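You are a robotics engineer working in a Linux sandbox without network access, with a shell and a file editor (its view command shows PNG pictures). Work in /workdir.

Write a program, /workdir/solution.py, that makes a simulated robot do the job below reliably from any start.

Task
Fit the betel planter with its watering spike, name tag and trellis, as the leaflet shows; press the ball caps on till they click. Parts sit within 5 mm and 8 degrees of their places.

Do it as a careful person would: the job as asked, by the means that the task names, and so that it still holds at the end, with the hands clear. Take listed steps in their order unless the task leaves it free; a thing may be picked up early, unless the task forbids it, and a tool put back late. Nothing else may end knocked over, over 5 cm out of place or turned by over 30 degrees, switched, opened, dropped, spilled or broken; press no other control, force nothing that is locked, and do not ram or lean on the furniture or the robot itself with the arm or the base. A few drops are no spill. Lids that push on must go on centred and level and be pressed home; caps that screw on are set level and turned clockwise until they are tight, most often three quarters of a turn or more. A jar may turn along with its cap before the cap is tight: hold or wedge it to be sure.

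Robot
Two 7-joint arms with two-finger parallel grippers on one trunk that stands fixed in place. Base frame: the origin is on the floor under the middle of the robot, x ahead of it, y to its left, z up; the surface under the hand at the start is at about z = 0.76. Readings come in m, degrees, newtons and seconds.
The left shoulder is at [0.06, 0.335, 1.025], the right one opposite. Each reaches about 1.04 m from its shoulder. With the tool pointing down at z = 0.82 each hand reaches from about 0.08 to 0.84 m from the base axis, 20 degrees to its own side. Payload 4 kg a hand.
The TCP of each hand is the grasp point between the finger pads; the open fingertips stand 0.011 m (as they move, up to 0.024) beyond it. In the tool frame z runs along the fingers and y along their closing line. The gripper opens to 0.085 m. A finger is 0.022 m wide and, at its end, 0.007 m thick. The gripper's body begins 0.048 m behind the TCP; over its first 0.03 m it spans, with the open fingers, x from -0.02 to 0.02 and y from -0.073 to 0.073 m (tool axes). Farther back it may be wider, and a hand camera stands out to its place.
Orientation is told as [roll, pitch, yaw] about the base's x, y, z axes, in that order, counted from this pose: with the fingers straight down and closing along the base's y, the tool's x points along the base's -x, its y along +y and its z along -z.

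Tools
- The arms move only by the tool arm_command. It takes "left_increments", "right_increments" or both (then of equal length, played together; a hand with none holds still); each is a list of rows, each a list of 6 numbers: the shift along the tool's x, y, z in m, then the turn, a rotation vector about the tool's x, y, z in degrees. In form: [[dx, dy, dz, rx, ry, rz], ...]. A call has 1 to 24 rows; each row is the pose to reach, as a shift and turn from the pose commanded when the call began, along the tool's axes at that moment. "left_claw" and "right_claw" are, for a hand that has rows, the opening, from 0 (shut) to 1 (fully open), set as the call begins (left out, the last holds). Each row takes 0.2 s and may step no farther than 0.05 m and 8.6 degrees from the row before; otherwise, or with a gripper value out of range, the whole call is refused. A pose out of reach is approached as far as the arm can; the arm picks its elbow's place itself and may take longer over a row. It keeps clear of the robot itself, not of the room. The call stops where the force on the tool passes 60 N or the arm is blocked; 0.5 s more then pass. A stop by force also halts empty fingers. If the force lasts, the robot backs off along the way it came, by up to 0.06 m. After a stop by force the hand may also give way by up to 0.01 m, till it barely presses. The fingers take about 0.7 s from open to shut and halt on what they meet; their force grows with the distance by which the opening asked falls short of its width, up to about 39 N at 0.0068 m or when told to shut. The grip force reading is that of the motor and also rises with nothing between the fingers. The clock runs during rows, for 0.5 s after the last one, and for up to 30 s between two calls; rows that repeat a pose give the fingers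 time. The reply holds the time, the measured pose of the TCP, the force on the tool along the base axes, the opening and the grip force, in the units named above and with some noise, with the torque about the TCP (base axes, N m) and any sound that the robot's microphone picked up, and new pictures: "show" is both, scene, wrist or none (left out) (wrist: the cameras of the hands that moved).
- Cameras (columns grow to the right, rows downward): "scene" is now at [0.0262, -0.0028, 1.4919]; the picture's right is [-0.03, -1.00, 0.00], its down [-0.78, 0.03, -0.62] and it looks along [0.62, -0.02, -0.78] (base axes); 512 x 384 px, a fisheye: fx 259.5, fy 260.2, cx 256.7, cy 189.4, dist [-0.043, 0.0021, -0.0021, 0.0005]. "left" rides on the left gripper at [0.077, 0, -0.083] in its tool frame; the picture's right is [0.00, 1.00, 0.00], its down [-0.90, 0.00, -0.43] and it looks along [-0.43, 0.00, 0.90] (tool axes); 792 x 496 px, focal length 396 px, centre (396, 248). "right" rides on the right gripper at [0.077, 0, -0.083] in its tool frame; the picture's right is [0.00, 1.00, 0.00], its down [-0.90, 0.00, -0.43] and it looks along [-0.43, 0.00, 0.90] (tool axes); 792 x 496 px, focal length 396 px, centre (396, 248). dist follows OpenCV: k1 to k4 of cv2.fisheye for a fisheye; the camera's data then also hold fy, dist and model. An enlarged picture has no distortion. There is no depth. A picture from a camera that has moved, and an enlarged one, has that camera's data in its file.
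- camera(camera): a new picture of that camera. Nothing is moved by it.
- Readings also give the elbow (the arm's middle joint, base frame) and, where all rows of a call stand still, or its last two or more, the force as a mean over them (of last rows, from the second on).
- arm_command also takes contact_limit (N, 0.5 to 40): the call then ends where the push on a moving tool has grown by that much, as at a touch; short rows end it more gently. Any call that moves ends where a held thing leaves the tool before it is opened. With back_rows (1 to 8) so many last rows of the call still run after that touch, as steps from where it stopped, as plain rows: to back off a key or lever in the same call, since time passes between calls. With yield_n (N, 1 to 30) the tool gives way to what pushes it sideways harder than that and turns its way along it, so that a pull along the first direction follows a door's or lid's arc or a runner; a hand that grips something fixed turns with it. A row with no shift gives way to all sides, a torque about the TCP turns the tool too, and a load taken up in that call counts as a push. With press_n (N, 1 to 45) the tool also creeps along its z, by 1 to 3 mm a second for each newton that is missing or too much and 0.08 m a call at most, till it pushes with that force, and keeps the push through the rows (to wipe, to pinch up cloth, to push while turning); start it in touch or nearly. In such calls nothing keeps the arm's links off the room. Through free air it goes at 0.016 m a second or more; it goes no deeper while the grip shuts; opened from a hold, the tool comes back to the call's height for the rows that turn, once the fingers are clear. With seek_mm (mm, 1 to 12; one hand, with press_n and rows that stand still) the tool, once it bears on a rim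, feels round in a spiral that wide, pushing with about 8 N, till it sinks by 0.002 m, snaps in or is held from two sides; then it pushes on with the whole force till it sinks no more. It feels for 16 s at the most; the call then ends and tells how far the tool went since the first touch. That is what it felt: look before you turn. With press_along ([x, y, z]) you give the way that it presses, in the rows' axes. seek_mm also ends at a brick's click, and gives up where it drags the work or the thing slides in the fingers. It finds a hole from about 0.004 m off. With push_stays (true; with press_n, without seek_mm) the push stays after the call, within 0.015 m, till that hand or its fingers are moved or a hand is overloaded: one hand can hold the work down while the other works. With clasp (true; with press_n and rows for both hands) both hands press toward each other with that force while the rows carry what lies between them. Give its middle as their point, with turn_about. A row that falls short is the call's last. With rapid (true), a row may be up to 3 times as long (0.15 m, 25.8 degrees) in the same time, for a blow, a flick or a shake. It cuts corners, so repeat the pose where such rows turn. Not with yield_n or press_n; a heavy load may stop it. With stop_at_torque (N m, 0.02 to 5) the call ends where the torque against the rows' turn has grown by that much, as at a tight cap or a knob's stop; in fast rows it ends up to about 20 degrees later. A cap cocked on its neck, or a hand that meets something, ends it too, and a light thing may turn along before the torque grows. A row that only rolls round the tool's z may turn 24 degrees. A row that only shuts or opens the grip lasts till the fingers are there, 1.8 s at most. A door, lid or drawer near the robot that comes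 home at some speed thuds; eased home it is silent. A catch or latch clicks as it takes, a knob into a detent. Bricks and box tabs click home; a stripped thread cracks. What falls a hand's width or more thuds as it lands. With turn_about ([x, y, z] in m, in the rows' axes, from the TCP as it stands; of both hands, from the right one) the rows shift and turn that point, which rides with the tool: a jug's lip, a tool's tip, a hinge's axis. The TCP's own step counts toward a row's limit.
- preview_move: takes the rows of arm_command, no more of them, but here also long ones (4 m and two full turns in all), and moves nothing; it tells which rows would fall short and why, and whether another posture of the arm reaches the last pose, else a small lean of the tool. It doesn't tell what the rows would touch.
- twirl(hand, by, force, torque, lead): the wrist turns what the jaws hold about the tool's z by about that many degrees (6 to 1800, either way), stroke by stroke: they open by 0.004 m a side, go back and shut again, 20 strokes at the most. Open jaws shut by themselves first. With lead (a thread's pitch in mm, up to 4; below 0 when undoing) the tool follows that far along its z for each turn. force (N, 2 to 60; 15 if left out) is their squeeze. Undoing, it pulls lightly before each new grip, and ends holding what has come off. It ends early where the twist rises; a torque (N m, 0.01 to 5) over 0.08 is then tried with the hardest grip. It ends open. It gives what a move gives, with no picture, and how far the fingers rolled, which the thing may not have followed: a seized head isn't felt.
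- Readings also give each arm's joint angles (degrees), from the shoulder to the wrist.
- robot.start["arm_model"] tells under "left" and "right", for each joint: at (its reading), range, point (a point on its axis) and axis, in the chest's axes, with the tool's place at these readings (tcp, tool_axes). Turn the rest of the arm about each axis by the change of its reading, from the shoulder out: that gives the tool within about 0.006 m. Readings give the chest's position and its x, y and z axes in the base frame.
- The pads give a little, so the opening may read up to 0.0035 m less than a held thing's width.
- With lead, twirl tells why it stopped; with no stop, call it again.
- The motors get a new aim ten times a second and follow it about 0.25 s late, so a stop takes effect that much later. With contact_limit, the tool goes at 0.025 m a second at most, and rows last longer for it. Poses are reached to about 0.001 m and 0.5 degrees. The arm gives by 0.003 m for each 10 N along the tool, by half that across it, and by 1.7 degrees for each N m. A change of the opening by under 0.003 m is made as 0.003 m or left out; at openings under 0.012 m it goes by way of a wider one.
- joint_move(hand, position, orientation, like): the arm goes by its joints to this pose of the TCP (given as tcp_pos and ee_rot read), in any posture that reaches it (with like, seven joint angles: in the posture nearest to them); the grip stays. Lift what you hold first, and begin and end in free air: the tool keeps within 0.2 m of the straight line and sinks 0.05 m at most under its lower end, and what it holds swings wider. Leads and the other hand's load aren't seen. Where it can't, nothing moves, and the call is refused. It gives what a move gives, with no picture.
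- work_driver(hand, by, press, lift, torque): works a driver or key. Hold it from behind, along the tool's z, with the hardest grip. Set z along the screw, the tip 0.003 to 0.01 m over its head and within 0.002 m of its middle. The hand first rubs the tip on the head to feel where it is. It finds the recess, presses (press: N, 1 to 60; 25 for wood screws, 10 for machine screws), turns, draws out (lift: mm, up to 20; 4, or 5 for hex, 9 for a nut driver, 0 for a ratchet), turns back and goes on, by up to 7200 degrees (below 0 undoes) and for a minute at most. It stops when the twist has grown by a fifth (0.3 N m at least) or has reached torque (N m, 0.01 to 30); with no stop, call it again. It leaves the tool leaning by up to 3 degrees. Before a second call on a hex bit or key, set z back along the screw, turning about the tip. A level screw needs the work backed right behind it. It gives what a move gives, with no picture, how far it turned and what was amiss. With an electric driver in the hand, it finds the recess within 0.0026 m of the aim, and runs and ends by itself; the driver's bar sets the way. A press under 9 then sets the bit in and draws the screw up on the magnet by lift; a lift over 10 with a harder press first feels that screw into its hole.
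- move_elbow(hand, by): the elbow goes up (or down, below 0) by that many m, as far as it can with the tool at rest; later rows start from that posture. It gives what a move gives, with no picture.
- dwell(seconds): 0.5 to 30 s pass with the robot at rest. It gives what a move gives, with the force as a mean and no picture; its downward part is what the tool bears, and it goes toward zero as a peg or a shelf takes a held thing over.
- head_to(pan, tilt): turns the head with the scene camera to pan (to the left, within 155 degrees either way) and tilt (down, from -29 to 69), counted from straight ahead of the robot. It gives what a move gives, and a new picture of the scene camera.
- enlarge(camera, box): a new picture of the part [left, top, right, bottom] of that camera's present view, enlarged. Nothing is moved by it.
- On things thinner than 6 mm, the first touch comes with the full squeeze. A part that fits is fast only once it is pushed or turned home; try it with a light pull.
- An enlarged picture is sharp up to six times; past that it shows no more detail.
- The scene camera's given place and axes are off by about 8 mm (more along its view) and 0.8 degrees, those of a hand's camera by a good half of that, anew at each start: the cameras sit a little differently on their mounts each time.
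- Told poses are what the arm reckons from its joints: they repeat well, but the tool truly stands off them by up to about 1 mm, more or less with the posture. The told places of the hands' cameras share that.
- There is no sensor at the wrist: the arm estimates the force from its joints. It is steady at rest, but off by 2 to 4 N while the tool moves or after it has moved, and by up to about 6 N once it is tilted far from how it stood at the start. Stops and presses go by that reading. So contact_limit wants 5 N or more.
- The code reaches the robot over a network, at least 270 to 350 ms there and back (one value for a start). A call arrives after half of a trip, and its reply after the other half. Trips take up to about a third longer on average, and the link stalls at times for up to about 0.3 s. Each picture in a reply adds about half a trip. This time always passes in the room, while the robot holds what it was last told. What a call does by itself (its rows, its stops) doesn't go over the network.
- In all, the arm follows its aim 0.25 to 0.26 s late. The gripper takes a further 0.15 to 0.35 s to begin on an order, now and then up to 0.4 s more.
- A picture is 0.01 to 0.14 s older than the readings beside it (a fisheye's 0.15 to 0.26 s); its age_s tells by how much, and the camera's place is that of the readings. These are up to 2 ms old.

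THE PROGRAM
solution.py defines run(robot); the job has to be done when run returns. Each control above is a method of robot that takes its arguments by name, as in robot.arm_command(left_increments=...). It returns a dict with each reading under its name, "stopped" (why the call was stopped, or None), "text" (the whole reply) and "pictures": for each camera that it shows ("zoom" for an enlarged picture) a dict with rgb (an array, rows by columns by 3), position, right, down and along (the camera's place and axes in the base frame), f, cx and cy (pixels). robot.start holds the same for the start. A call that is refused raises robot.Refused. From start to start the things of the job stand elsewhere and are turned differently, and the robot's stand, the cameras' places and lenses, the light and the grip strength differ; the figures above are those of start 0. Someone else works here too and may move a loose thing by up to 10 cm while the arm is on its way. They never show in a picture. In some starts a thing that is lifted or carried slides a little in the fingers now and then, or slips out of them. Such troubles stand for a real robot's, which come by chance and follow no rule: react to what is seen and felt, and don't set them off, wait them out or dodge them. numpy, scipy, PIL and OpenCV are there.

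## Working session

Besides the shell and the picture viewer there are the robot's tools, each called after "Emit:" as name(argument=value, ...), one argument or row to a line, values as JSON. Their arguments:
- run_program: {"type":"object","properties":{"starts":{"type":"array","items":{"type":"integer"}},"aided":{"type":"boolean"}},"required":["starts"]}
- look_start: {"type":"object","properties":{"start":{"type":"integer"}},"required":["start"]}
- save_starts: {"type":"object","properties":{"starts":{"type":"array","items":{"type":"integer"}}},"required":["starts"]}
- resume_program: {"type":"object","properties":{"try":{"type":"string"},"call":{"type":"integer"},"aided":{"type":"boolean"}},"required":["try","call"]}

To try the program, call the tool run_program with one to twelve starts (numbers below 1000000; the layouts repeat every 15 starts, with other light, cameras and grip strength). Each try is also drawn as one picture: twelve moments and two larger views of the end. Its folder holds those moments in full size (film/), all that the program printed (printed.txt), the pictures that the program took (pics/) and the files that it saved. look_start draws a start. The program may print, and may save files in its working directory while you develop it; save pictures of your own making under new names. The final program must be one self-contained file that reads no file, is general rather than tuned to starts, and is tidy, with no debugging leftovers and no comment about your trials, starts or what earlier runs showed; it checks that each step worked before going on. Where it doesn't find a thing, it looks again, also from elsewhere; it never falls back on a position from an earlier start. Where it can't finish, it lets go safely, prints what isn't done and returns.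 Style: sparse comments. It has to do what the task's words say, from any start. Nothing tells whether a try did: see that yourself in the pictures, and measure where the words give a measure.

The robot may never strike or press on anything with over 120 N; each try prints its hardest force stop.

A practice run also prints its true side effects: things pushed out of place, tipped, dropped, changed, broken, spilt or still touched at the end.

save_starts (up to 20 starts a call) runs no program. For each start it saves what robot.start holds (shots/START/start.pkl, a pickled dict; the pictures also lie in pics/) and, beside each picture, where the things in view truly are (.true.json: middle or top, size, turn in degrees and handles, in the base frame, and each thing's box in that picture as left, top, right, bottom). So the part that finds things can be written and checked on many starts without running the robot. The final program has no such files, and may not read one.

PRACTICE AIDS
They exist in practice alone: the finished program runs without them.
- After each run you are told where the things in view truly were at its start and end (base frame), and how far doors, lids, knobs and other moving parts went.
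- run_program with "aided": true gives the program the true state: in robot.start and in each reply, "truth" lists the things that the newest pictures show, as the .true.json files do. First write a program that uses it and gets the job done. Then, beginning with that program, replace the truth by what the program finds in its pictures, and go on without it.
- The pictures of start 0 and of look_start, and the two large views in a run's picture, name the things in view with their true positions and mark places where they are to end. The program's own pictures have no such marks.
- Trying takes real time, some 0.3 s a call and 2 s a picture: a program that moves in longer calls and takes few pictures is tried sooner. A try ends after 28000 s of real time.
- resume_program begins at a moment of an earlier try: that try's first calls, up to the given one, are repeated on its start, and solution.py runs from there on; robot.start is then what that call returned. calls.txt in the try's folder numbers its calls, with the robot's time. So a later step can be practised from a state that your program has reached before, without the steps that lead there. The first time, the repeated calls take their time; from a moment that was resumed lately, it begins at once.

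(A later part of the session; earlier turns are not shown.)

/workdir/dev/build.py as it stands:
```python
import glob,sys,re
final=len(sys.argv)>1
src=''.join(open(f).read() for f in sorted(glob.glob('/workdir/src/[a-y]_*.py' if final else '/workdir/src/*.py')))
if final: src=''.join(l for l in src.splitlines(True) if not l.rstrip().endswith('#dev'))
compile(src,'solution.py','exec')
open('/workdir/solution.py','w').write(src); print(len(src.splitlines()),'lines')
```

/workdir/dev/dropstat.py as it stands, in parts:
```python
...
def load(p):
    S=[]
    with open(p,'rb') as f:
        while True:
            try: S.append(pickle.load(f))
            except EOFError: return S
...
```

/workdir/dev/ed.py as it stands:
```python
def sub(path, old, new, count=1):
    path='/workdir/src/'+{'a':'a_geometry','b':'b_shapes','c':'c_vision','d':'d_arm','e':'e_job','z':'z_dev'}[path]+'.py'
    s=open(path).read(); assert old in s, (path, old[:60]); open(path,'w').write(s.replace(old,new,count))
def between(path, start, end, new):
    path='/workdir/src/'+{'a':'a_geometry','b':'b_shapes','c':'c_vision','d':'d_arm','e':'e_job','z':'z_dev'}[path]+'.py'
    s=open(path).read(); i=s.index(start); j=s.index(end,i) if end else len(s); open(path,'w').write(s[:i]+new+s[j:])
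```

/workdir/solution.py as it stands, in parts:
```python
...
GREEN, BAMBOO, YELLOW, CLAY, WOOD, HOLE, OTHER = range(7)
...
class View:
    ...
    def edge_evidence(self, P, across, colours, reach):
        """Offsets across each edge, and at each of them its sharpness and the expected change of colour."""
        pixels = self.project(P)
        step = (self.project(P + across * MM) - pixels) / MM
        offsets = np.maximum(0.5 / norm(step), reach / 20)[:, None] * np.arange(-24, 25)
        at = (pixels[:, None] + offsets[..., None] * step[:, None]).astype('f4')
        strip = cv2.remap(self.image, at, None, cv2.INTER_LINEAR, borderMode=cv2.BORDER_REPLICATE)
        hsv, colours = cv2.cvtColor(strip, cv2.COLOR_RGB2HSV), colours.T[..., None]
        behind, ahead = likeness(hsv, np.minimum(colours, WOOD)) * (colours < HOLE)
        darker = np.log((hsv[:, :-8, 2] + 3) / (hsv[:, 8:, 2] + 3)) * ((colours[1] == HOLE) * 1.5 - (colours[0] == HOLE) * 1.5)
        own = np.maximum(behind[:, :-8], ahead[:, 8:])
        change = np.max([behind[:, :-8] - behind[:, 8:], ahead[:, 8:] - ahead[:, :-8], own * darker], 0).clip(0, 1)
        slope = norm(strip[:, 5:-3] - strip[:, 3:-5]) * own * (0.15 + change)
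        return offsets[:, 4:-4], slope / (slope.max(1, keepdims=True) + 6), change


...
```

```bash
cd /workdir && cat > /tmp/e.py <<'EOF'
exec(open('dev/ed.py').read())
sub('c', """        darker = np.log((hsv[:, :-8, 2] + 3) / (hsv[:, 8:, 2] + 3)) * ((colours[1] == HOLE) * 1.5 - (colours[0] == HOLE) * 1.5)
""", """        into_hole = (colours[1] == HOLE) * 1.5 - (colours[0] == HOLE) * 1.5
        darker = np.log((hsv[:, :-8, 2] + 3) / (hsv[:, 8:, 2] + 3)) * into_hole
""")
EOF
python /tmp/e.py && python dev/build.py final && awk 'length>122 {print FILENAME": "FNR": "length}' solution.py; python -c "import solution; print(solution.run)"; md5sum solution.py; cp solution.py dev/final_a.py
```

```text
1618 lines
solution.py: 198: 125
solution.py: 510: 123
solution.py: 866: 124
solution.py: 997: 123
<function run at 0x7f1384709b20>
8451f43cdd347f302e661d5e6e3cc73a  solution.py
```

Emit:
run_program(
  starts=[1000,1001,1002,1003,1004,1005,1006,1007,1008,1009,1010,1011],
  aided=false,
)

```text
start 1000: the program ran to its end; ended at 683 s after 359 calls; force stops 0; side effects: none; picture: runs/032_start1000/film.png
truly, at the start (base frame, m): betel planter middle [0.653, 0.004, 0.854], turned 39.0 degrees; long cane middle [0.618, 0.43, 0.839], turned -89.0 degrees; rung middle [0.521, -0.349, 0.782], turned -93.0 degrees; short cane middle [0.528, 0.429, 0.812], turned -89.0 degrees; long cane middle [0.619, 0.345, 0.839], turned -89.0 degrees; rung middle [0.581, -0.351, 0.782], turned -93.0 degrees; short cane middle [0.529, 0.344, 0.812], turned -89.0 degrees; watering spike middle [0.689, -0.415, 0.802], turned -93.0 degrees; name tag middle [0.653, -0.415, 0.807], turned -93.0 degrees; ball cap middle [0.484, 0.446, 0.78], turned -97.0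 degrees; ball cap middle [0.567, 0.215, 0.78], turned 108.0 degrees; rung board middle [0.591, -0.352, 0.782], turned -93.0 degrees; cane board middle [0.559, 0.344, 0.775], turned -89.0 degrees
truly, at the end (base frame, m): betel planter middle [0.653, 0.004, 0.854], turned 39.0 degrees; long cane middle [0.596, -0.044, 0.921], turned -170.0 degrees; rung middle [0.654, 0.004, 1.042], turned -140.0 degrees; short cane middle [0.596, -0.044, 1.012], turned -155.0 degrees; long cane middle [0.711, 0.051, 0.921], turned -90.0 degrees; rung middle [0.654, 0.004, 0.964], turned -141.0 degrees; short cane middle [0.711, 0.051, 1.012], turned -66.0 degrees; watering spike middle [0.644, -0.043, 0.839], turned -99.0 degrees; ball cap middle [0.596, -0.044, 1.062], turned 106.0 degrees; ball cap middle [0.711, 0.051, 1.062], turned 171.0 degrees

start 1001: the program ran to its end; ended at 684 s after 364 calls; force stops 0; side effects: none; picture: runs/032_start1001/film.png
truly, at the start (base frame, m): betel planter middle [0.672, 0.143, 0.854], turned 127.0 degrees; long cane middle [0.631, 0.533, 0.839], turned -90.0 degrees; rung middle [0.516, -0.147, 0.782], turned -89.0 degrees; short cane middle [0.541, 0.532, 0.812], turned -90.0 degrees; long cane middle [0.632, 0.448, 0.839], turned -90.0 degrees; rung middle [0.576, -0.146, 0.782], turned -89.0 degrees; short cane middle [0.542, 0.447, 0.812], turned -90.0 degrees; watering spike middle [0.682, -0.031, 0.802], turned 58.0 degrees; name tag middle [0.652, -0.205, 0.807], turned -89.0 degrees; ball cap middle [0.491, 0.379, 0.78], turned 168.0 degrees; ball cap middle [0.6, 0.392, 0.78], turned -103.0 degrees; rung board middle [0.586, -0.146, 0.782], turned -89.0 degrees; cane board middle [0.572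, 0.447, 0.775], turned -90.0 degrees
truly, at the end (base frame, m): betel planter middle [0.672, 0.143, 0.854], turned 127.0 degrees; long cane middle [0.627, 0.202, 0.922], turned -142.0 degrees; rung middle [0.673, 0.142, 1.042], turned -52.0 degrees; short cane middle [0.627, 0.202, 1.013], turned -143.0 degrees; long cane middle [0.718, 0.083, 0.922], turned -112.0 degrees; rung middle [0.673, 0.143, 0.964], turned -52.0 degrees; short cane middle [0.718, 0.083, 1.013], turned -82.0 degrees; watering spike middle [0.717, 0.133, 0.839], turned 113.0 degrees; name tag middle [0.678, 0.191, 0.839], turned -53.0 degrees; ball cap middle [0.627, 0.202, 1.062], turned -135.0 degrees; ball cap middle [0.718, 0.083, 1.062], turned 91.0 degrees
solution.py:1204: UserWarning: Gimbal lock detected. Setting third angle to zero since it is not possible to uniquely determine all angles.
  arm.travel(pose, posture)

start 1002: the program ran to its end; ended at 689 s after 377 calls; force stops 0; side effects: none; picture: runs/032_start1002/film.png
truly, at the start (base frame, m): betel planter middle [0.659, 0.08, 0.854], turned 18.0 degrees; long cane middle [0.628, 0.455, 0.839], turned -94.0 degrees; rung middle [0.485, -0.215, 0.782], turned -91.0 degrees; short cane middle [0.538, 0.461, 0.812], turned -94.0 degrees; long cane middle [0.622, 0.37, 0.839], turned -94.0 degrees; rung middle [0.545, -0.216, 0.782], turned -91.0 degrees; short cane middle [0.533, 0.376, 0.812], turned -94.0 degrees; watering spike middle [0.697, -0.295, 0.774], turned -69.0 degrees; name tag middle [0.619, -0.277, 0.807], turned -91.0 degrees; ball cap middle [0.577, 0.35, 0.78], turned -13.0 degrees; ball cap middle [0.658, 0.3, 0.78], turned -9.0 degrees; cane board middle [0.562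, 0.374, 0.775], turned -94.0 degrees; rung board middle [0.555, -0.216, 0.782], turned -91.0 degrees
truly, at the end (base frame, m): betel planter middle [0.659, 0.08, 0.854], turned 18.0 degrees; long cane middle [0.587, 0.056, 0.921], turned -151.0 degrees; rung middle [0.659, 0.079, 1.042], turned -162.0 degrees; short cane middle [0.587, 0.056, 1.012], turned -165.0 degrees; long cane middle [0.73, 0.103, 0.921], turned -106.0 degrees; rung middle [0.658, 0.08, 0.964], turned 18.0 degrees; short cane middle [0.73, 0.103, 1.012], turned -74.0 degrees; watering spike middle [0.634, 0.04, 0.839], turned 18.0 degrees; name tag middle [0.702, 0.058, 0.839], turned -162.0 degrees; ball cap middle [0.587, 0.056, 1.062], turned 102.0 degrees; ball cap middle [0.73, 0.103, 1.062], turned 115.0 degrees
solution.py:1204: UserWarning: Gimbal lock detected. Setting third angle to zero since it is not possible to uniquely determine all angles.
  arm.travel(pose, posture)

start 1003: the program ran to its end; ended at 644 s after 352 calls; force stops 0; side effects: none; picture: runs/032_start1003/film.png
truly, at the start (base frame, m): betel planter middle [0.654, 0.158, 0.854], turned -20.0 degrees; long cane middle [0.69, 0.55, 0.839], turned -83.0 degrees; rung middle [0.536, -0.174, 0.782], turned -88.0 degrees; short cane middle [0.6, 0.54, 0.812], turned -83.0 degrees; long cane middle [0.7, 0.466, 0.839], turned -83.0 degrees; rung middle [0.596, -0.171, 0.782], turned -88.0 degrees; short cane middle [0.611, 0.455, 0.812], turned -83.0 degrees; watering spike middle [0.707, -0.144, 0.802], turned -22.0 degrees; name tag middle [0.673, -0.228, 0.807], turned -88.0 degrees; ball cap middle [0.492, 0.526, 0.775], turned -176.0 degrees; ball cap middle [0.58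, 0.332, 0.78], turned 106.0 degrees; cane board middle [0.64, 0.459, 0.775], turned -83.0 degrees
truly, at the end (base frame, m): betel planter middle [0.654, 0.158, 0.854], turned -20.0 degrees; long cane middle [0.584, 0.184, 0.921], turned -148.0 degrees; rung middle [0.654, 0.159, 1.042], turned -20.0 degrees; short cane middle [0.584, 0.184, 1.013], turned -148.0 degrees; long cane middle [0.725, 0.133, 0.922], turned -133.0 degrees; rung middle [0.655, 0.158, 0.964], turned -20.0 degrees; short cane middle [0.725, 0.133, 1.013], turned -89.0 degrees; watering spike middle [0.61, 0.142, 0.839], turned -11.0 degrees; name tag middle [0.675, 0.115, 0.839], turned -20.0 degrees; ball cap middle [0.584, 0.184, 1.062], turned 176.0 degrees; ball cap middle [0.725, 0.133, 1.062], turned -170.0 degrees

start 1004: the program ran to its end; ended at 1165 s after 438 calls; force stops 0; side effects: thali was pushed out of place; fresh leaf was pushed out of place; picture: runs/032_start1004/film.png
truly, at the start (base frame, m): betel planter middle [0.657, 0.154, 0.854], turned -93.0 degrees; long cane middle [0.693, 0.562, 0.839], turned -97.0 degrees; rung middle [0.577, -0.156, 0.782], turned -97.0 degrees; short cane middle [0.603, 0.573, 0.812], turned -97.0 degrees; long cane middle [0.682, 0.477, 0.839], turned -97.0 degrees; rung middle [0.636, -0.164, 0.782], turned -97.0 degrees; short cane middle [0.592, 0.489, 0.812], turned -97.0 degrees; watering spike middle [0.737, -0.265, 0.802], turned 156.0 degrees; name tag middle [0.703, -0.232, 0.807], turned -97.0 degrees; ball cap middle [0.734, 0.319, 0.771], turned 40.0 degrees; ball cap middle [0.602, 0.407, 0.78], turned -147.0 degrees; cane board middle [0.622, 0.485, 0.775], turned -97.0 degrees
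truly, at the end (base frame, m): betel planter middle [0.657, 0.152, 0.854], turned -94.0 degrees; long cane middle [0.595, 0.251, 0.769], turned 144.0 degrees; rung middle [0.576, -0.156, 0.782], turned -97.0 degrees; short cane middle [0.6, 0.576, 0.812], turned -98.0 degrees; long cane middle [0.663, 0.226, 0.921], turned -132.0 degrees; rung middle [0.636, -0.164, 0.782], turned -97.0 degrees; short cane middle [0.589, 0.492, 0.812], turned -91.0 degrees; watering spike middle [0.63, 0.19, 0.839], turned -162.0 degrees; name tag middle [0.621, 0.119, 0.839], turned -93.0 degrees
Not finished: the long cane cannot be reached. Not fitted: long cane, rung, short cane, short cane, rung, cap, cap.

start 1005: the program ran to its end; ended at 747 s after 400 calls; force stops 0; side effects: none; picture: runs/032_start1005/film.png
truly, at the start (base frame, m): betel planter middle [0.612, -0.053, 0.854], turned -61.0 degrees; long cane middle [0.615, 0.346, 0.839], turned -91.0 degrees; rung middle [0.525, -0.373, 0.782], turned -86.0 degrees; short cane middle [0.525, 0.348, 0.812], turned -91.0 degrees; long cane middle [0.613, 0.261, 0.839], turned -91.0 degrees; rung middle [0.585, -0.369, 0.782], turned -86.0 degrees; short cane middle [0.523, 0.263, 0.812], turned -91.0 degrees; watering spike middle [0.45, -0.431, 0.794], turned 64.0 degrees; name tag middle [0.664, -0.423, 0.807], turned -86.0 degrees; ball cap middle [0.567, 0.162, 0.78], turned 145.0 degrees; ball cap middle [0.479, 0.41, 0.78], turned -30.0 degrees; cane board middle [0.553, 0.263, 0.775], turned -91.0 degrees
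truly, at the end (base frame, m): betel planter middle [0.612, -0.053, 0.854], turned -61.0 degrees; long cane middle [0.576, 0.012, 0.922], turned -152.0 degrees; rung middle [0.612, -0.053, 1.042], turned -61.0 degrees; short cane middle [0.576, 0.012, 1.013], turned -167.0 degrees; long cane middle [0.649, -0.118, 0.921], turned -165.0 degrees; rung middle [0.612, -0.054, 0.964], turned -61.0 degrees; short cane middle [0.649, -0.118, 1.012], turned -77.0 degrees; watering spike middle [0.569, -0.037, 0.839], turned 63.0 degrees; name tag middle [0.6, -0.099, 0.839], turned -61.0 degrees; ball cap middle [0.649, -0.118, 1.062], turned -158.0 degrees; ball cap middle [0.576, 0.012, 1.062], turned 131.0 degrees

start 1006: the program ran to its end; ended at 796 s after 416 calls; force stops 0; side effects: none; picture: runs/032_start1006/film.png
truly, at the start (base frame, m): betel planter middle [0.651, 0.049, 0.854], turned 134.0 degrees; long cane middle [0.63, 0.435, 0.839], turned -90.0 degrees; rung middle [0.487, -0.271, 0.782], turned -88.0 degrees; short cane middle [0.54, 0.435, 0.812], turned -90.0 degrees; long cane middle [0.63, 0.35, 0.839], turned -90.0 degrees; rung middle [0.547, -0.268, 0.782], turned -88.0 degrees; short cane middle [0.54, 0.35, 0.812], turned -90.0 degrees; watering spike middle [0.685, -0.31, 0.794], turned 21.0 degrees; name tag middle [0.625, -0.325, 0.807], turned -88.0 degrees; ball cap middle [0.703, 0.298, 0.775], turned -10.0 degrees; ball cap middle [0.633, 0.498, 0.78], turned -157.0 degrees; cane board middle [0.57, 0.35, 0.775], turned -90.0 degrees; rung board middle [0.557, -0.268, 0.782], turned -88.0 degrees
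truly, at the end (base frame, m): betel planter middle [0.651, 0.049, 0.854], turned 134.0 degrees; long cane middle [0.598, 0.103, 0.921], turned -151.0 degrees; rung middle [0.65, 0.049, 1.042], turned -46.0 degrees; short cane middle [0.599, 0.103, 1.013], turned -91.0 degrees; long cane middle [0.703, -0.005, 0.921], turned -151.0 degrees; rung middle [0.651, 0.05, 0.964], turned -46.0 degrees; short cane middle [0.703, -0.005, 1.013], turned 164.0 degrees; watering spike middle [0.697, 0.043, 0.839], turned 12.0 degrees; name tag middle [0.652, 0.097, 0.839], turned -46.0 degrees; ball cap middle [0.599, 0.103, 1.062], turned 100.0 degrees; ball cap middle [0.703, -0.005, 1.062], turned 173.0 degrees

start 1007: the program ran to its end; ended at 645 s after 347 calls; force stops 0; side effects: none; picture: runs/032_start1007/film.png
truly, at the start (base frame, m): betel planter middle [0.707, 0.144, 0.854], turned -68.0 degrees; long cane middle [0.735, 0.538, 0.839], turned -91.0 degrees; rung middle [0.611, -0.179, 0.782], turned -85.0 degrees; short cane middle [0.645, 0.54, 0.812], turned -91.0 degrees; long cane middle [0.733, 0.453, 0.839], turned -91.0 degrees; rung middle [0.671, -0.174, 0.782], turned -85.0 degrees; short cane middle [0.643, 0.455, 0.812], turned -91.0 degrees; watering spike middle [0.816, -0.09, 0.774], turned -76.0 degrees; name tag middle [0.751, -0.228, 0.807], turned -85.0 degrees; ball cap middle [0.625, 0.586, 0.78], turned 93.0 degrees; ball cap middle [0.846, 0.31, 0.772], turned -139.0 degrees; rung board middle [0.681, -0.173, 0.782], turned -85.0 degrees
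truly, at the end (base frame, m): betel planter middle [0.707, 0.144, 0.854], turned -68.0 degrees; long cane middle [0.678, 0.213, 0.921], turned -143.0 degrees; rung middle [0.707, 0.144, 1.042], turned -68.0 degrees; short cane middle [0.679, 0.213, 1.013], turned -143.0 degrees; long cane middle [0.736, 0.074, 0.921], turned -144.0 degrees; rung middle [0.707, 0.143, 0.964], turned -68.0 degrees; short cane middle [0.736, 0.074, 1.012], turned -84.0 degrees; watering spike middle [0.666, 0.165, 0.839], turned -52.0 degrees; name tag middle [0.689, 0.1, 0.839], turned -68.0 degrees; ball cap middle [0.679, 0.213, 1.062], turned -116.0 degrees; ball cap middle [0.736, 0.074, 1.062], turned 138.0 degrees
solution.py:1204: UserWarning: Gimbal lock detected. Setting third angle to zero since it is not possible to uniquely determine all angles.
  arm.travel(pose, posture)

start 1008: the program ran to its end; ended at 734 s after 383 calls; force stops 0; side effects: none; picture: runs/032_start1008/film.png
truly, at the start (base frame, m): betel planter middle [0.764, 0.032, 0.854], turned -17.0 degrees; long cane middle [0.721, 0.428, 0.839], turned -82.0 degrees; rung middle [0.62, -0.247, 0.782], turned -90.0 degrees; short cane middle [0.632, 0.416, 0.812], turned -82.0 degrees; long cane middle [0.733, 0.344, 0.839], turned -82.0 degrees; rung middle [0.68, -0.247, 0.782], turned -90.0 degrees; short cane middle [0.644, 0.332, 0.812], turned -82.0 degrees; watering spike middle [0.551, -0.198, 0.794], turned -85.0 degrees; name tag middle [0.755, -0.307, 0.807], turned -90.0 degrees; ball cap middle [0.713, 0.241, 0.78], turned -160.0 degrees; ball cap middle [0.608, 0.251, 0.78], turned -48.0 degrees
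truly, at the end (base frame, m): betel planter middle [0.764, 0.032, 0.854], turned -17.0 degrees; long cane middle [0.693, 0.054, 0.922], turned -83.0 degrees; rung middle [0.765, 0.032, 1.042], turned 163.0 degrees; short cane middle [0.694, 0.054, 1.013], turned -148.0 degrees; long cane middle [0.836, 0.01, 0.921], turned -109.0 degrees; rung middle [0.765, 0.032, 0.964], turned 163.0 degrees; short cane middle [0.836, 0.01, 1.013], turned -147.0 degrees; watering spike middle [0.72, 0.015, 0.839], turned -117.0 degrees; name tag middle [0.787, -0.01, 0.839], turned -17.0 degrees; ball cap middle [0.836, 0.01, 1.062], turned 146.0 degrees; ball cap middle [0.694, 0.054, 1.062], turned 82.0 degrees
solution.py:1204: UserWarning: Gimbal lock detected. Setting third angle to zero since it is not possible to uniquely determine all angles.
  arm.travel(pose, posture)

start 1009: the program ran to its end; ended at 678 s after 350 calls; force stops 0; side effects: none; picture: runs/032_start1009/film.png
truly, at the start (base frame, m): betel planter middle [0.634, 0.058, 0.854], turned -150.0 degrees; long cane middle [0.716, 0.415, 0.839], turned -93.0 degrees; rung middle [0.552, -0.238, 0.782], turned -86.0 degrees; short cane middle [0.626, 0.419, 0.812], turned -93.0 degrees; long cane middle [0.712, 0.33, 0.839], turned -93.0 degrees; rung middle [0.612, -0.234, 0.782], turned -86.0 degrees; short cane middle [0.622, 0.334, 0.812], turned -93.0 degrees; watering spike middle [0.701, -0.358, 0.802], turned 140.0 degrees; name tag middle [0.69, -0.289, 0.807], turned -86.0 degrees; ball cap middle [0.574, 0.387, 0.78], turned 154.0 degrees; ball cap middle [0.579, 0.242, 0.78], turned 86.0 degrees; cane board middle [0.652, 0.333, 0.775], turned -93.0 degrees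; rung board middle [0.622, -0.233, 0.782], turned -86.0 degrees
truly, at the end (base frame, m): betel planter middle [0.634, 0.058, 0.854], turned -150.0 degrees; long cane middle [0.569, 0.02, 0.921], turned -152.0 degrees; rung middle [0.635, 0.057, 1.042], turned -150.0 degrees; short cane middle [0.569, 0.02, 1.012], turned -152.0 degrees; long cane middle [0.699, 0.095, 0.921], turned -123.0 degrees; rung middle [0.635, 0.058, 0.964], turned 30.0 degrees; short cane middle [0.7, 0.095, 1.012], turned -77.0 degrees; watering spike middle [0.649, 0.102, 0.839], turned 174.0 degrees; name tag middle [0.588, 0.07, 0.839], turned 30.0 degrees; ball cap middle [0.569, 0.02, 1.062], turned -155.0 degrees; ball cap middle [0.7, 0.095, 1.062], turned 175.0 degrees

start 1010: the program ran to its end; ended at 725 s after 377 calls; force stops 0; side effects: none; picture: runs/032_start1010/film.png
truly, at the start (base frame, m): betel planter middle [0.707, 0.107, 0.854], turned 34.0 degrees; long cane middle [0.662, 0.517, 0.839], turned -89.0 degrees; rung middle [0.548, -0.192, 0.782], turned -87.0 degrees; short cane middle [0.572, 0.515, 0.812], turned -89.0 degrees; long cane middle [0.664, 0.432, 0.839], turned -89.0 degrees; rung middle [0.608, -0.189, 0.782], turned -87.0 degrees; short cane middle [0.574, 0.43, 0.812], turned -89.0 degrees; watering spike middle [0.687, -0.092, 0.802], turned -156.0 degrees; name tag middle [0.686, -0.246, 0.807], turned -87.0 degrees; ball cap middle [0.609, 0.341, 0.78], turned -161.0 degrees; ball cap middle [0.621, 0.291, 0.78], turned -103.0 degrees; rung board middle [0.618, -0.189, 0.782], turned -87.0 degrees; cane board middle [0.604, 0.431, 0.775], turned -89.0 degrees
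truly, at the end (base frame, m): betel planter middle [0.707, 0.107, 0.854], turned 34.0 degrees; long cane middle [0.645, 0.065, 0.921], turned -160.0 degrees; rung middle [0.708, 0.107, 1.042], turned -146.0 degrees; short cane middle [0.645, 0.065, 1.013], turned -84.0 degrees; long cane middle [0.769, 0.149, 0.921], turned -99.0 degrees; rung middle [0.708, 0.107, 0.964], turned -146.0 degrees; short cane middle [0.77, 0.149, 1.012], turned -133.0 degrees; watering spike middle [0.694, 0.061, 0.839], turned -152.0 degrees; name tag middle [0.754, 0.097, 0.839], turned -146.0 degrees; ball cap middle [0.645, 0.065, 1.062], turned 109.0 degrees; ball cap middle [0.77, 0.149, 1.062], turned 122.0 degrees
solution.py:1204: UserWarning: Gimbal lock detected. Setting third angle to zero since it is not possible to uniquely determine all angles.
  arm.travel(pose, posture)

start 1011: the program ran to its end; ended at 761 s after 386 calls; force stops 0; side effects: none; picture: runs/032_start1011/film.png
truly, at the start (base frame, m): betel planter middle [0.659, 0.16, 0.854], turned -16.0 degrees; long cane middle [0.672, 0.565, 0.839], turned -86.0 degrees; rung middle [0.577, -0.16, 0.782], turned -75.0 degrees; short cane middle [0.583, 0.559, 0.812], turned -86.0 degrees; long cane middle [0.678, 0.48, 0.839], turned -86.0 degrees; rung middle [0.635, -0.144, 0.782], turned -75.0 degrees; short cane middle [0.588, 0.474, 0.812], turned -86.0 degrees; watering spike middle [0.597, -0.007, 0.802], turned 102.0 degrees; name tag middle [0.723, -0.182, 0.807], turned -75.0 degrees; cane board middle [0.618, 0.476, 0.775], turned -86.0 degrees; rung board middle [0.645, -0.142, 0.782], turned -75.0 degrees
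truly, at the end (base frame, m): betel planter middle [0.659, 0.16, 0.854], turned -16.0 degrees; long cane middle [0.588, 0.181, 0.922], turned -148.0 degrees; rung middle [0.66, 0.161, 1.042], turned -17.0 degrees; short cane middle [0.588, 0.181, 1.013], turned -146.0 degrees; long cane middle [0.731, 0.139, 0.921], turned -132.0 degrees; rung middle [0.66, 0.16, 0.964], turned -16.0 degrees; short cane middle [0.731, 0.139, 1.012], turned -88.0 degrees; watering spike middle [0.616, 0.142, 0.839], turned 130.0 degrees; name tag middle [0.683, 0.118, 0.839], turned -16.0 degrees; ball cap middle [0.588, 0.181, 1.062], turned -144.0 degrees; ball cap middle [0.731, 0.139, 1.062], turned -176.0 degrees
```

View /workdir/runs/032_start1004/film.png

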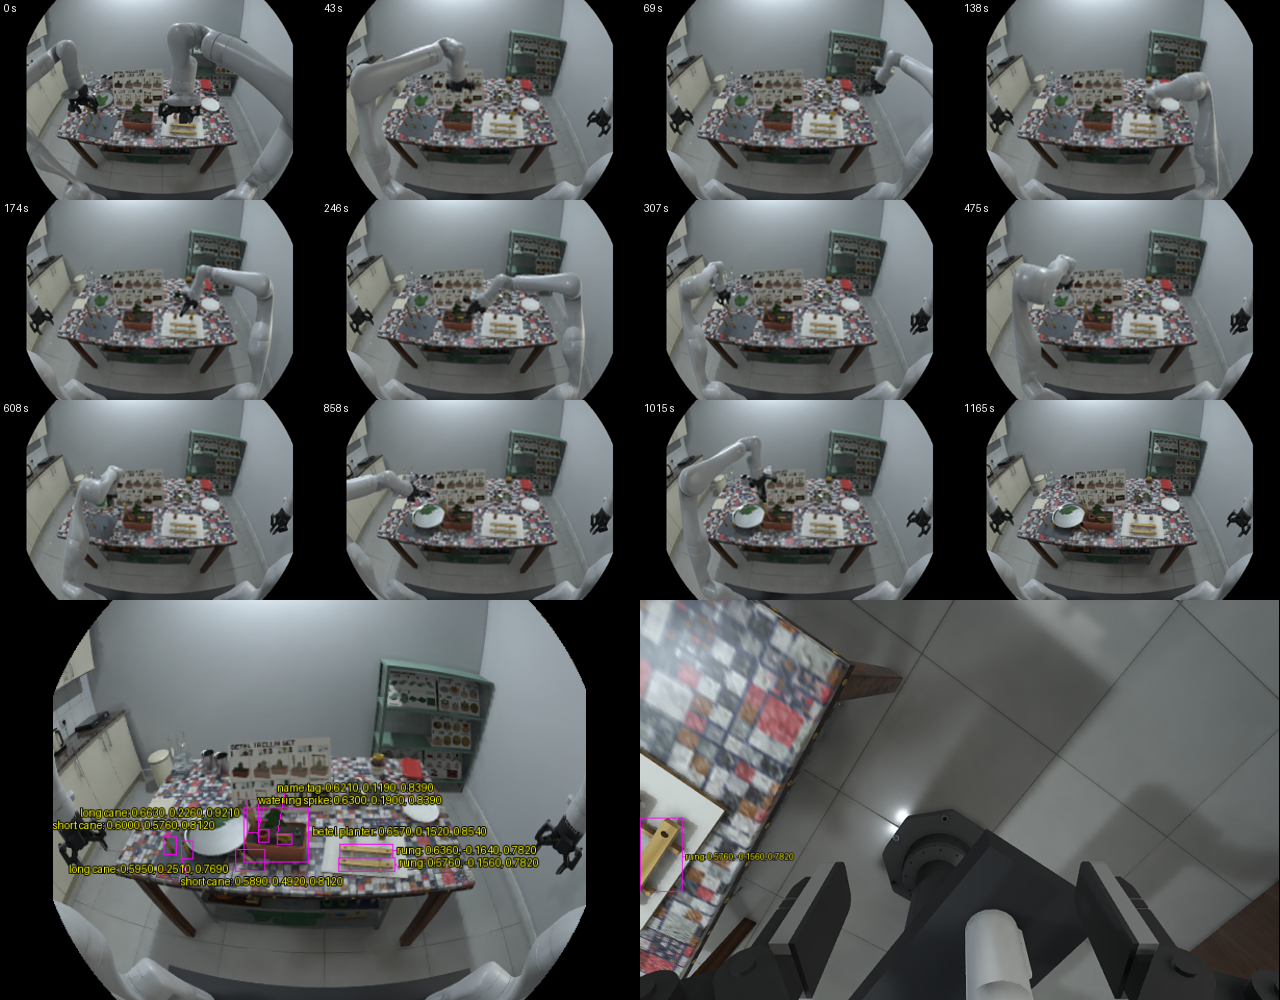

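```bash
cd /workdir && ls runs/032_start1004 runs/032_start1004/film; ls runs/032_start1004/pics | wc -l; cut -c1-170 runs/032_start1004/calls.txt | sed -n 1,12p; cat runs/032_start1004/printed.txt
```

```text
runs/032_start1004:
calls.txt
film
film.png
pics
printed.txt
solution.py

runs/032_start1004/film:
00_0s.png
01_43s.png
02_69s.png
03_138s.png
04_174s.png
05_246s.png
06_307s.png
07_475s.png
08_608s.png
09_858s.png
10_1015s.png
11_1165s.png
246
1 3.5 s joint_move
2 7.1 s joint_move
3 10.7 s joint_move
4 11.8 s arm_command
5 16.3 s joint_move
6 20.9 s joint_move
7 25.4 s joint_move
8 25.8 s camera
9 30.2 s joint_move
10 30.6 s camera
11 33.4 s joint_move
12 35.9 s joint_move
Not finished: the long cane cannot be reached. Not fitted: long cane, rung, short cane, short cane, rung, cap, cap.
```

```bash
cd /workdir && python dev/build.py && cat dev/mont.py && ls runs/032_start1000/pics | tail -12
```

```text
1711 lines
import sys
from PIL import Image, ImageDraw
import numpy as np
def mont(files, out, cols=2, scale=1.0, rot=False):
    ims=[Image.open(f).convert('RGB') for f in files]
    if rot: ims=[i.rotate(180) for i in ims]
    ims=[i.resize((int(i.width*scale),int(i.height*scale)),Image.LANCZOS) for i in ims]
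    w=max(i.width for i in ims); h=max(i.height for i in ims)
    rows=(len(ims)+cols-1)//cols
    M=Image.new('RGB',(w*cols,h*rows))
    for k,(i,f) in enumerate(zip(ims,files)):
        ImageDraw.Draw(i).text((3,3),'/'.join(f.split('/')[-3:]),fill=(255,255,0))
        M.paste(i,((k%cols)*w,(k//cols)*h))
    M.save(out)
if __name__=='__main__':
    out,cols,scale,rot=sys.argv[1],int(sys.argv[2]),float(sys.argv[3]),int(sys.argv[4])
    mont(sys.argv[5:],out,cols,scale,rot)
368_left.json
368_left.png
377_right.json
377_right.png
379_right.json
379_right.png
391_right.json
391_right.png
395_right.json
395_right.png
399_right.json
399_right.png
```

Emit:
run_program(
  starts=[1004],
  aided=false,
)

```text
start 1004: the program ran to its end; ended at 811 s after 415 calls; force stops 0; side effects: none; picture: runs/033_start1004/film.png
truly, at the start (base frame, m): betel planter middle [0.657, 0.154, 0.854], turned -93.0 degrees; long cane middle [0.693, 0.562, 0.839], turned -97.0 degrees; rung middle [0.577, -0.156, 0.782], turned -97.0 degrees; short cane middle [0.603, 0.573, 0.812], turned -97.0 degrees; long cane middle [0.682, 0.477, 0.839], turned -97.0 degrees; rung middle [0.636, -0.164, 0.782], turned -97.0 degrees; short cane middle [0.592, 0.489, 0.812], turned -97.0 degrees; watering spike middle [0.737, -0.265, 0.802], turned 156.0 degrees; name tag middle [0.703, -0.232, 0.807], turned -97.0 degrees; ball cap middle [0.734, 0.319, 0.771], turned 40.0 degrees; ball cap middle [0.602, 0.407, 0.78], turned -147.0 degrees; cane board middle [0.622, 0.485, 0.775], turned -97.0 degrees
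truly, at the end (base frame, m): betel planter middle [0.657, 0.154, 0.854], turned -93.0 degrees; long cane middle [0.652, 0.079, 0.921], turned -177.0 degrees; rung middle [0.656, 0.154, 1.042], turned -93.0 degrees; short cane middle [0.653, 0.079, 1.012], turned 164.0 degrees; long cane middle [0.661, 0.228, 0.921], turned -134.0 degrees; rung middle [0.656, 0.154, 0.964], turned -93.0 degrees; short cane middle [0.661, 0.228, 1.012], turned -140.0 degrees; watering spike middle [0.628, 0.192, 0.839], turned -162.0 degrees; name tag middle [0.62, 0.121, 0.839], turned -93.0 degrees; ball cap middle [0.661, 0.228, 1.062], turned -158.0 degrees; ball cap middle [0.653, 0.079, 1.062], turned -173.0 degrees
DONE 800.6
```

```bash
cd /workdir && grep -n "find\|PLAN\|FAILED\|SECURE\|DROPPED\|gone\|LAY\|heard\|SEATED\|before taking\|leaflet" runs/033_start1004/log.txt | cut -c1-200 | head -70
```

```text
14:[ 37    89s] find planter 0.76 [655.9 153.4 817.9] t0
15:[ 37    89s] find rack 0.67 [ 645.2 -165.6  782.5] t0
16:[ 37    89s] find rung 0.87 [ 635.4 -164.3  781.9] t0 0.85 [ 575.8 -156.9  782.1] t0
17:[ 37    89s] find long cane 0.89 [680.9 477.3 839.6] t0 0.81 [692.2 561.9 838.4] t0
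18:[ 37    89s] find short cane 0.86 [591.5 489.  812.4] t0 0.86 [602.6 573.2 812.8] t0
19:[ 37    89s] find tag 0.84 [ 702.3 -233.4  807.4] t0
20:[ 37    89s] find spike 0.88 [ 736.5 -265.5  802.9] t0
21:[ 37    89s] find cap 0.82 [601.  406.6 779.8] t96 0.80 [733.3 319.1 771.4] t96
22:[ 37    89s] leaflet [0.84 0.2  0.76] [ 0.84  0.06 -0.54]
23:[ 37    89s] PLAN spike 1.53 right tilt 30.0 at [-6.  0. 66.] tool [ 0.43 -0.25 -0.87]
26:[ 43   126s] before taking 0.91 [ 0.64  0.04 -0.37] 0.0
27:[ 45   128s] before taking 0.92 [ 0.6   0.03 -0.35] 0.0
38:[ 61   157s] SEATED spike 0.9 0.99 0.68
39:[ 61   157s] PLAN tag 1.85 right tilt 40.0 at [-8.  0. 77.] tool [ 0.08  0.64 -0.77]
42:[ 68   174s] before taking 0.79 [-0.16  0.07 -0.91] 0.0
43:[ 70   176s] before taking 0.84 [-0.24  0.06 -0.95] 0.0
52:[ 91   214s] SEATED tag 0.87 1.68 1.58
53:[ 91   214s] PLAN long cane 0.74 left tilt 0.0 at [  0.   0. 111.] tool [-0. -0. -1.]
57:[100   232s] before taking 0.87 [0.4  0.1  0.46] 0.01
58:[102   235s] before taking 0.88 [0.35 0.09 0.21] 0.01
69:[116   257s] SEATED long cane 0.85 0.71 0.47
70:[116   257s] PLAN long cane 0.59 left tilt 10.0 at [ -2.   0. 111.] tool [ 0.09  0.15 -0.98]
73:[123   267s] before taking 0.85 [-0.04 -0.21  2.5 ] 0.0
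74:[125   270s] before taking 0.87 [ 0.07 -0.28  2.4 ] 0.01
86:[140   295s] SEATED long cane 0.82 1.13 0.01
87:[140   295s] PLAN rung 2.91 right tilt 40.0 at [-8.  0. 21.] tool [ 0.08  0.64 -0.77]
91:[151   318s] before taking 0.86 [-0.45 -0.23 -0.06] 0.0
92:[153   320s] before taking 0.9 [-0.41 -0.5  -0.02] 0.0
104:[173   354s] SEATED rung 0.88 0.19 1.46
105:[173   354s] PLAN short cane 0.65 left tilt 10.0 at [-2.  0. 72.] tool [ 0.12  0.12 -0.98]
109:[183   371s] before taking 0.83 [ 0.46 -0.13  1.01] 0.0
110:[185   374s] before taking 0.84 [ 0.39 -0.05  0.94] 0.0
115:[190   386s]    heard: thud
116:[190   386s] FAILED the left arm was stopped: stopped (left hand): the held thing left the tool; the commanded pose is now the measured one
117:[190   386s] DROPPED 0.0
121:[203   412s] SEATED short cane 0.03 0.06 1.33
125:[213   438s] find short cane 0.82 [661.7 339.3 812.7] t0
126:[213   438s] PLAN short cane 0.6 left tilt 10.0 at [-2.  0. 72.] tool [ 0.12  0.12 -0.98]
129:[218   446s] before taking 0.84 [0.44 0.22 0.33] 0.0
130:[220   449s] before taking 0.85 [0.5  0.15 0.22] 0.0
141:[235   472s] SEATED short cane 0.78 -0.09 1.27
142:[235   472s] PLAN short cane 0.87 left tilt 10.0 at [-2.  0. 72.] tool [ 0.09  0.15 -0.98]
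145:[242   484s] before taking 0.83 [ 0.28 -0.16  0.81] 0.0
146:[244   486s] before taking 0.84 [ 0.33 -0.15  0.41] 0.0
151:[248   496s]    heard: thud
152:[248   496s] FAILED the left arm was stopped: stopped (left hand): the held thing left the tool; the commanded pose is now the measured one
153:[248   496s] DROPPED 0.0
157:[258   517s] find short cane 0.86 [650.1 412.9 813.4] t0
158:[258   517s] PLAN short cane 0.86 left tilt 10.0 at [-2.  0. 72.] tool [ 0.12  0.12 -0.98]
161:[263   525s] before taking 0.84 [0.42 0.26 0.62] 0.0
162:[265   528s] before taking 0.82 [0.58 0.11 0.97] 0.0
173:[281   553s] SEATED short cane 0.76 0.16 0.45
174:[281   553s] PLAN rung 2.96 right tilt 50.0 at [-11.   0.  20.] tool [ 0.09  0.76 -0.64]
178:[292   576s] before taking 0.84 [-0.35 -0.11 -0.63] 0.0
179:[294   578s] before taking 0.87 [-0.36 -0.2  -0.67] 0.0
191:[314   612s] SEATED rung 0.9 1.26 0.87
192:[314   612s] PLAN cap 4.2 left tilt -40.0 at [16. -0. 31.] tool [ 0.35 -0.75 -0.56]
196:[324   634s] before taking 0.81 [ 0.64 -0.13  0.69] 96.0
197:[326   637s] before taking 0.81 [0.57 0.08 0.79] 96.0
205:[343   665s] SEATED cap 0.77 1.5 0.84
212:[354   689s]    heard: snap
214:[356   692s] PLAN cap 5.04 left tilt 70.0 at [-19.   0.  22.] tool [ 0.37  0.23 -0.9 ]
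217:[363   709s] before taking 0.85 [-2.    0.72  0.25] 96.0
218:[365   711s] before taking 0.86 [-1.93  0.82  0.06] 96.0
226:[383   741s] SEATED cap 0.73 1.69 0.56
232:[395   767s]    heard: snap
```

```bash
cd /workdir && python - <<'EOF'
import json,glob,numpy as np
np.set_printoptions(precision=3,suppress=True)
calls={int(l.split()[0]):l.split()[1:] for l in open('runs/032_start1004/calls.txt')}
cams=[n for n,c in calls.items() if c[2]=='camera']
fs=sorted(glob.glob('runs/032_start1004/pics/*.json'))
print(len(cams),len(fs))
fs=[f for f in fs if not f.split('/')[-1].startswith('000')]
for n,f in zip(cams,fs):
    j=json.load(open(f))
    if float(calls[n][0])>270:
        p=np.array(j['position']);a=np.array(j['along'])
        print(n,calls[n][0],f.split('/')[-1][:-5],p,'->',(p+a*(0.78-p[2])/a[2])[:2])
EOF
```

```text
120 123
121 270.2 148_left [0.72  0.544 1.017] -> [0.662 0.446]
126 280.1 154_left [0.749 0.311 1.088] -> [0.617 0.245]
128 282.5 156_left [0.781 0.249 1.088] -> [0.649 0.183]
130 284.8 158_left [0.729 0.264 1.081] -> [0.6   0.199]
135 292.6 164_left [0.73  0.262 1.093] -> [0.595 0.196]
140 300.9 169_left [0.684 0.615 1.071] -> [0.643 0.545]
142 304.0 171_left [0.744 0.581 1.072] -> [0.703 0.51 ]
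144 307.1 174_left [0.717 0.605 1.029] -> [0.682 0.545]
152 325.2 183_left [0.639 0.465 1.158] -> [0.729 0.427]
155 330.2 186_left [0.717 0.427 1.17 ] -> [0.726 0.426]
158 336.8 189_left [0.651 0.37  1.158] -> [0.729 0.429]
161 356.8 193_left [0.69  0.542 0.943] -> [0.766 0.441]
163 359.1 195_left [0.753 0.562 0.962] -> [0.841 0.449]
165 361.4 197_left [0.724 0.58  0.908] -> [0.786 0.5  ]
172 378.7 205_left [0.721 0.473 1.158] -> [0.81  0.435]
174 382.7 207_left [0.799 0.434 1.171] -> [0.809 0.437]
177 388.0 210_left [0.734 0.378 1.159] -> [0.811 0.438]
181 428.4 215_left [0.811 0.368 0.974] -> [0.832 0.475]
183 430.8 217_left [0.747 0.348 0.956] -> [0.765 0.445]
185 433.1 219_left [0.79  0.362 0.921] -> [0.805 0.44 ]
191 444.0 226_left [0.721 0.472 1.158] -> [0.812 0.437]
193 448.2 228_left [0.799 0.434 1.17 ] -> [0.81  0.436]
196 453.4 231_left [0.734 0.378 1.158] -> [0.811 0.438]
200 483.1 236_left [0.826 0.35  0.941] -> [0.816 0.525]
202 485.4 238_left [0.773 0.293 0.923] -> [0.764 0.449]
204 487.7 240_left [0.811 0.323 0.89 ] -> [0.804 0.442]
211 501.8 248_left [0.721 0.473 1.158] -> [0.809 0.436]
213 505.9 250_left [0.798 0.435 1.169] -> [0.809 0.438]
216 511.4 253_left [0.734 0.379 1.158] -> [0.811 0.437]
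219 547.8 257_left [0.701 0.495 0.954] -> [0.771 0.427]
221 550.2 259_left [0.765 0.516 0.973] -> [0.843 0.441]
223 552.6 261_left [0.744 0.508 0.92 ] -> [0.8   0.454]
231 571.5 269_left [0.721 0.473 1.158] -> [0.811 0.436]
233 575.6 272_left [0.799 0.435 1.169] -> [0.809 0.437]
236 580.8 275_left [0.734 0.379 1.158] -> [0.81  0.438]
240 608.8 280_left [0.717 0.428 0.974] -> [0.771 0.425]
242 611.0 282_left [0.769 0.485 0.992] -> [0.829 0.482]
244 613.3 284_left [0.754 0.456 0.939] -> [0.799 0.454]
252 633.1 292_left [0.721 0.474 1.157] -> [0.809 0.438]
254 637.1 294_left [0.798 0.436 1.17 ] -> [0.808 0.438]
257 642.4 298_left [0.734 0.378 1.158] -> [0.81  0.438]
261 682.8 303_left [0.811 0.368 0.972] -> [0.831 0.475]
263 685.2 305_left [0.746 0.349 0.954] -> [0.764 0.445]
265 687.7 307_left [0.79  0.362 0.921] -> [0.805 0.439]
271 699.1 313_left [0.721 0.473 1.157] -> [0.81  0.436]
273 703.1 315_left [0.798 0.435 1.17 ] -> [0.809 0.436]
276 708.5 318_left [0.733 0.379 1.158] -> [0.81  0.438]
280 740.1 323_left [0.822 0.364 0.941] -> [0.812 0.538]
282 742.4 325_left [0.757 0.344 0.922] -> [0.748 0.498]
284 744.7 327_left [0.796 0.371 0.89 ] -> [0.789 0.49 ]
298 779.5 342_left [0.453 0.25  1.158] -> [0.521 0.181]
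301 786.3 345_left [0.605 0.157 1.16 ] -> [0.515 0.182]
304 793.4 348_left [0.428 0.158 1.159] -> [0.52  0.182]
307 816.0 352_left [0.651 0.389 0.97 ] -> [0.597 0.316]
309 818.2 354_left [0.708 0.349 1.009] -> [0.643 0.26 ]
313 828.5 358_left [0.518 0.31  1.158] -> [0.595 0.25 ]
316 834.6 361_left [0.681 0.239 1.16 ] -> [0.59  0.252]
319 841.6 364_left [0.506 0.215 1.158] -> [0.596 0.252]
323 849.9 368_left [0.543 0.535 1.179] -> [0.492 0.396]
325 854.7 370_left [0.654 0.419 1.198] -> [0.651 0.421]
328 860.5 374_left [0.527 0.286 1.171] -> [0.74  0.229]
331 867.3 377_left [0.654 0.1   1.198] -> [0.65  0.101]
334 875.2 380_left [0.612 0.132 1.149] -> [0.589 0.268]
341 893.1 387_right [ 0.543 -0.535  1.18 ] -> [ 0.492 -0.394]
343 897.9 389_right [ 0.654 -0.421  1.199] -> [ 0.651 -0.42 ]
346 903.6 393_right [ 0.527 -0.286  1.171] -> [ 0.739 -0.229]
349 910.4 396_right [ 0.654 -0.1    1.198] -> [ 0.649 -0.1  ]
352 918.2 399_right [ 0.612 -0.132  1.149] -> [ 0.588 -0.268]
356 929.0 403_right [ 0.544 -0.535  1.18 ] -> [ 0.492 -0.394]
358 933.9 405_right [ 0.655 -0.42   1.198] -> [ 0.65 -0.42]
361 939.6 408_right [ 0.527 -0.286  1.171] -> [ 0.74 -0.23]
364 946.5 411_right [ 0.654 -0.1    1.198] -> [ 0.65  -0.101]
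367 954.4 415_right [ 0.611 -0.132  1.15 ] -> [ 0.587 -0.268]
374 969.2 422_left [0.544 0.535 1.179] -> [0.492 0.395]
376 974.0 424_left [0.655 0.42  1.198] -> [0.65 0.42]
379 979.7 427_left [0.526 0.286 1.171] -> [0.74  0.229]
382 986.7 430_left [0.654 0.1   1.198] -> [0.651 0.1  ]
385 994.7 433_left [0.612 0.132 1.149] -> [0.586 0.268]
390 1025.7 439_left [0.651 0.389 0.97 ] -> [0.598 0.315]
392 1028.0 441_left [0.708 0.347 1.01 ] -> [0.643 0.258]
396 1037.5 445_left [0.518 0.309 1.158] -> [0.595 0.25 ]
399 1043.7 448_left [0.682 0.239 1.159] -> [0.591 0.252]
402 1050.7 451_left [0.505 0.214 1.158] -> [0.596 0.252]
406 1059.2 455_left [0.543 0.534 1.18 ] -> [0.492 0.396]
408 1064.0 457_left [0.654 0.42  1.198] -> [0.65 0.42]
411 1069.8 461_left [0.527 0.286 1.17 ] -> [0.741 0.23 ]
414 1076.7 464_left [0.654 0.1   1.197] -> [0.651 0.101]
417 1084.5 467_left [0.612 0.132 1.149] -> [0.588 0.268]
424 1101.4 474_right [ 0.544 -0.535  1.18 ] -> [ 0.491 -0.395]
426 1106.3 476_right [ 0.654 -0.42   1.198] -> [ 0.65  -0.421]
429 1112.2 479_right [ 0.526 -0.287  1.171] -> [ 0.739 -0.227]
432 1119.0 482_right [ 0.654 -0.101  1.198] -> [ 0.651 -0.099]
435 1127.0 486_right [ 0.612 -0.132  1.15 ] -> [ 0.587 -0.267]
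```

```bash
cd /workdir && P=runs/032_start1004/pics; python dev/mont.py /tmp/s.png 3 0.6 0 $P/183_left.png $P/186_left.png $P/189_left.png $P/195_left.png $P/197_left.png $P/207_left.png $P/325_left.png $P/327_left.png $P/342_left.png $P/345_left.png $P/352_left.png $P/361_left.png
```

```text
(no output)
```

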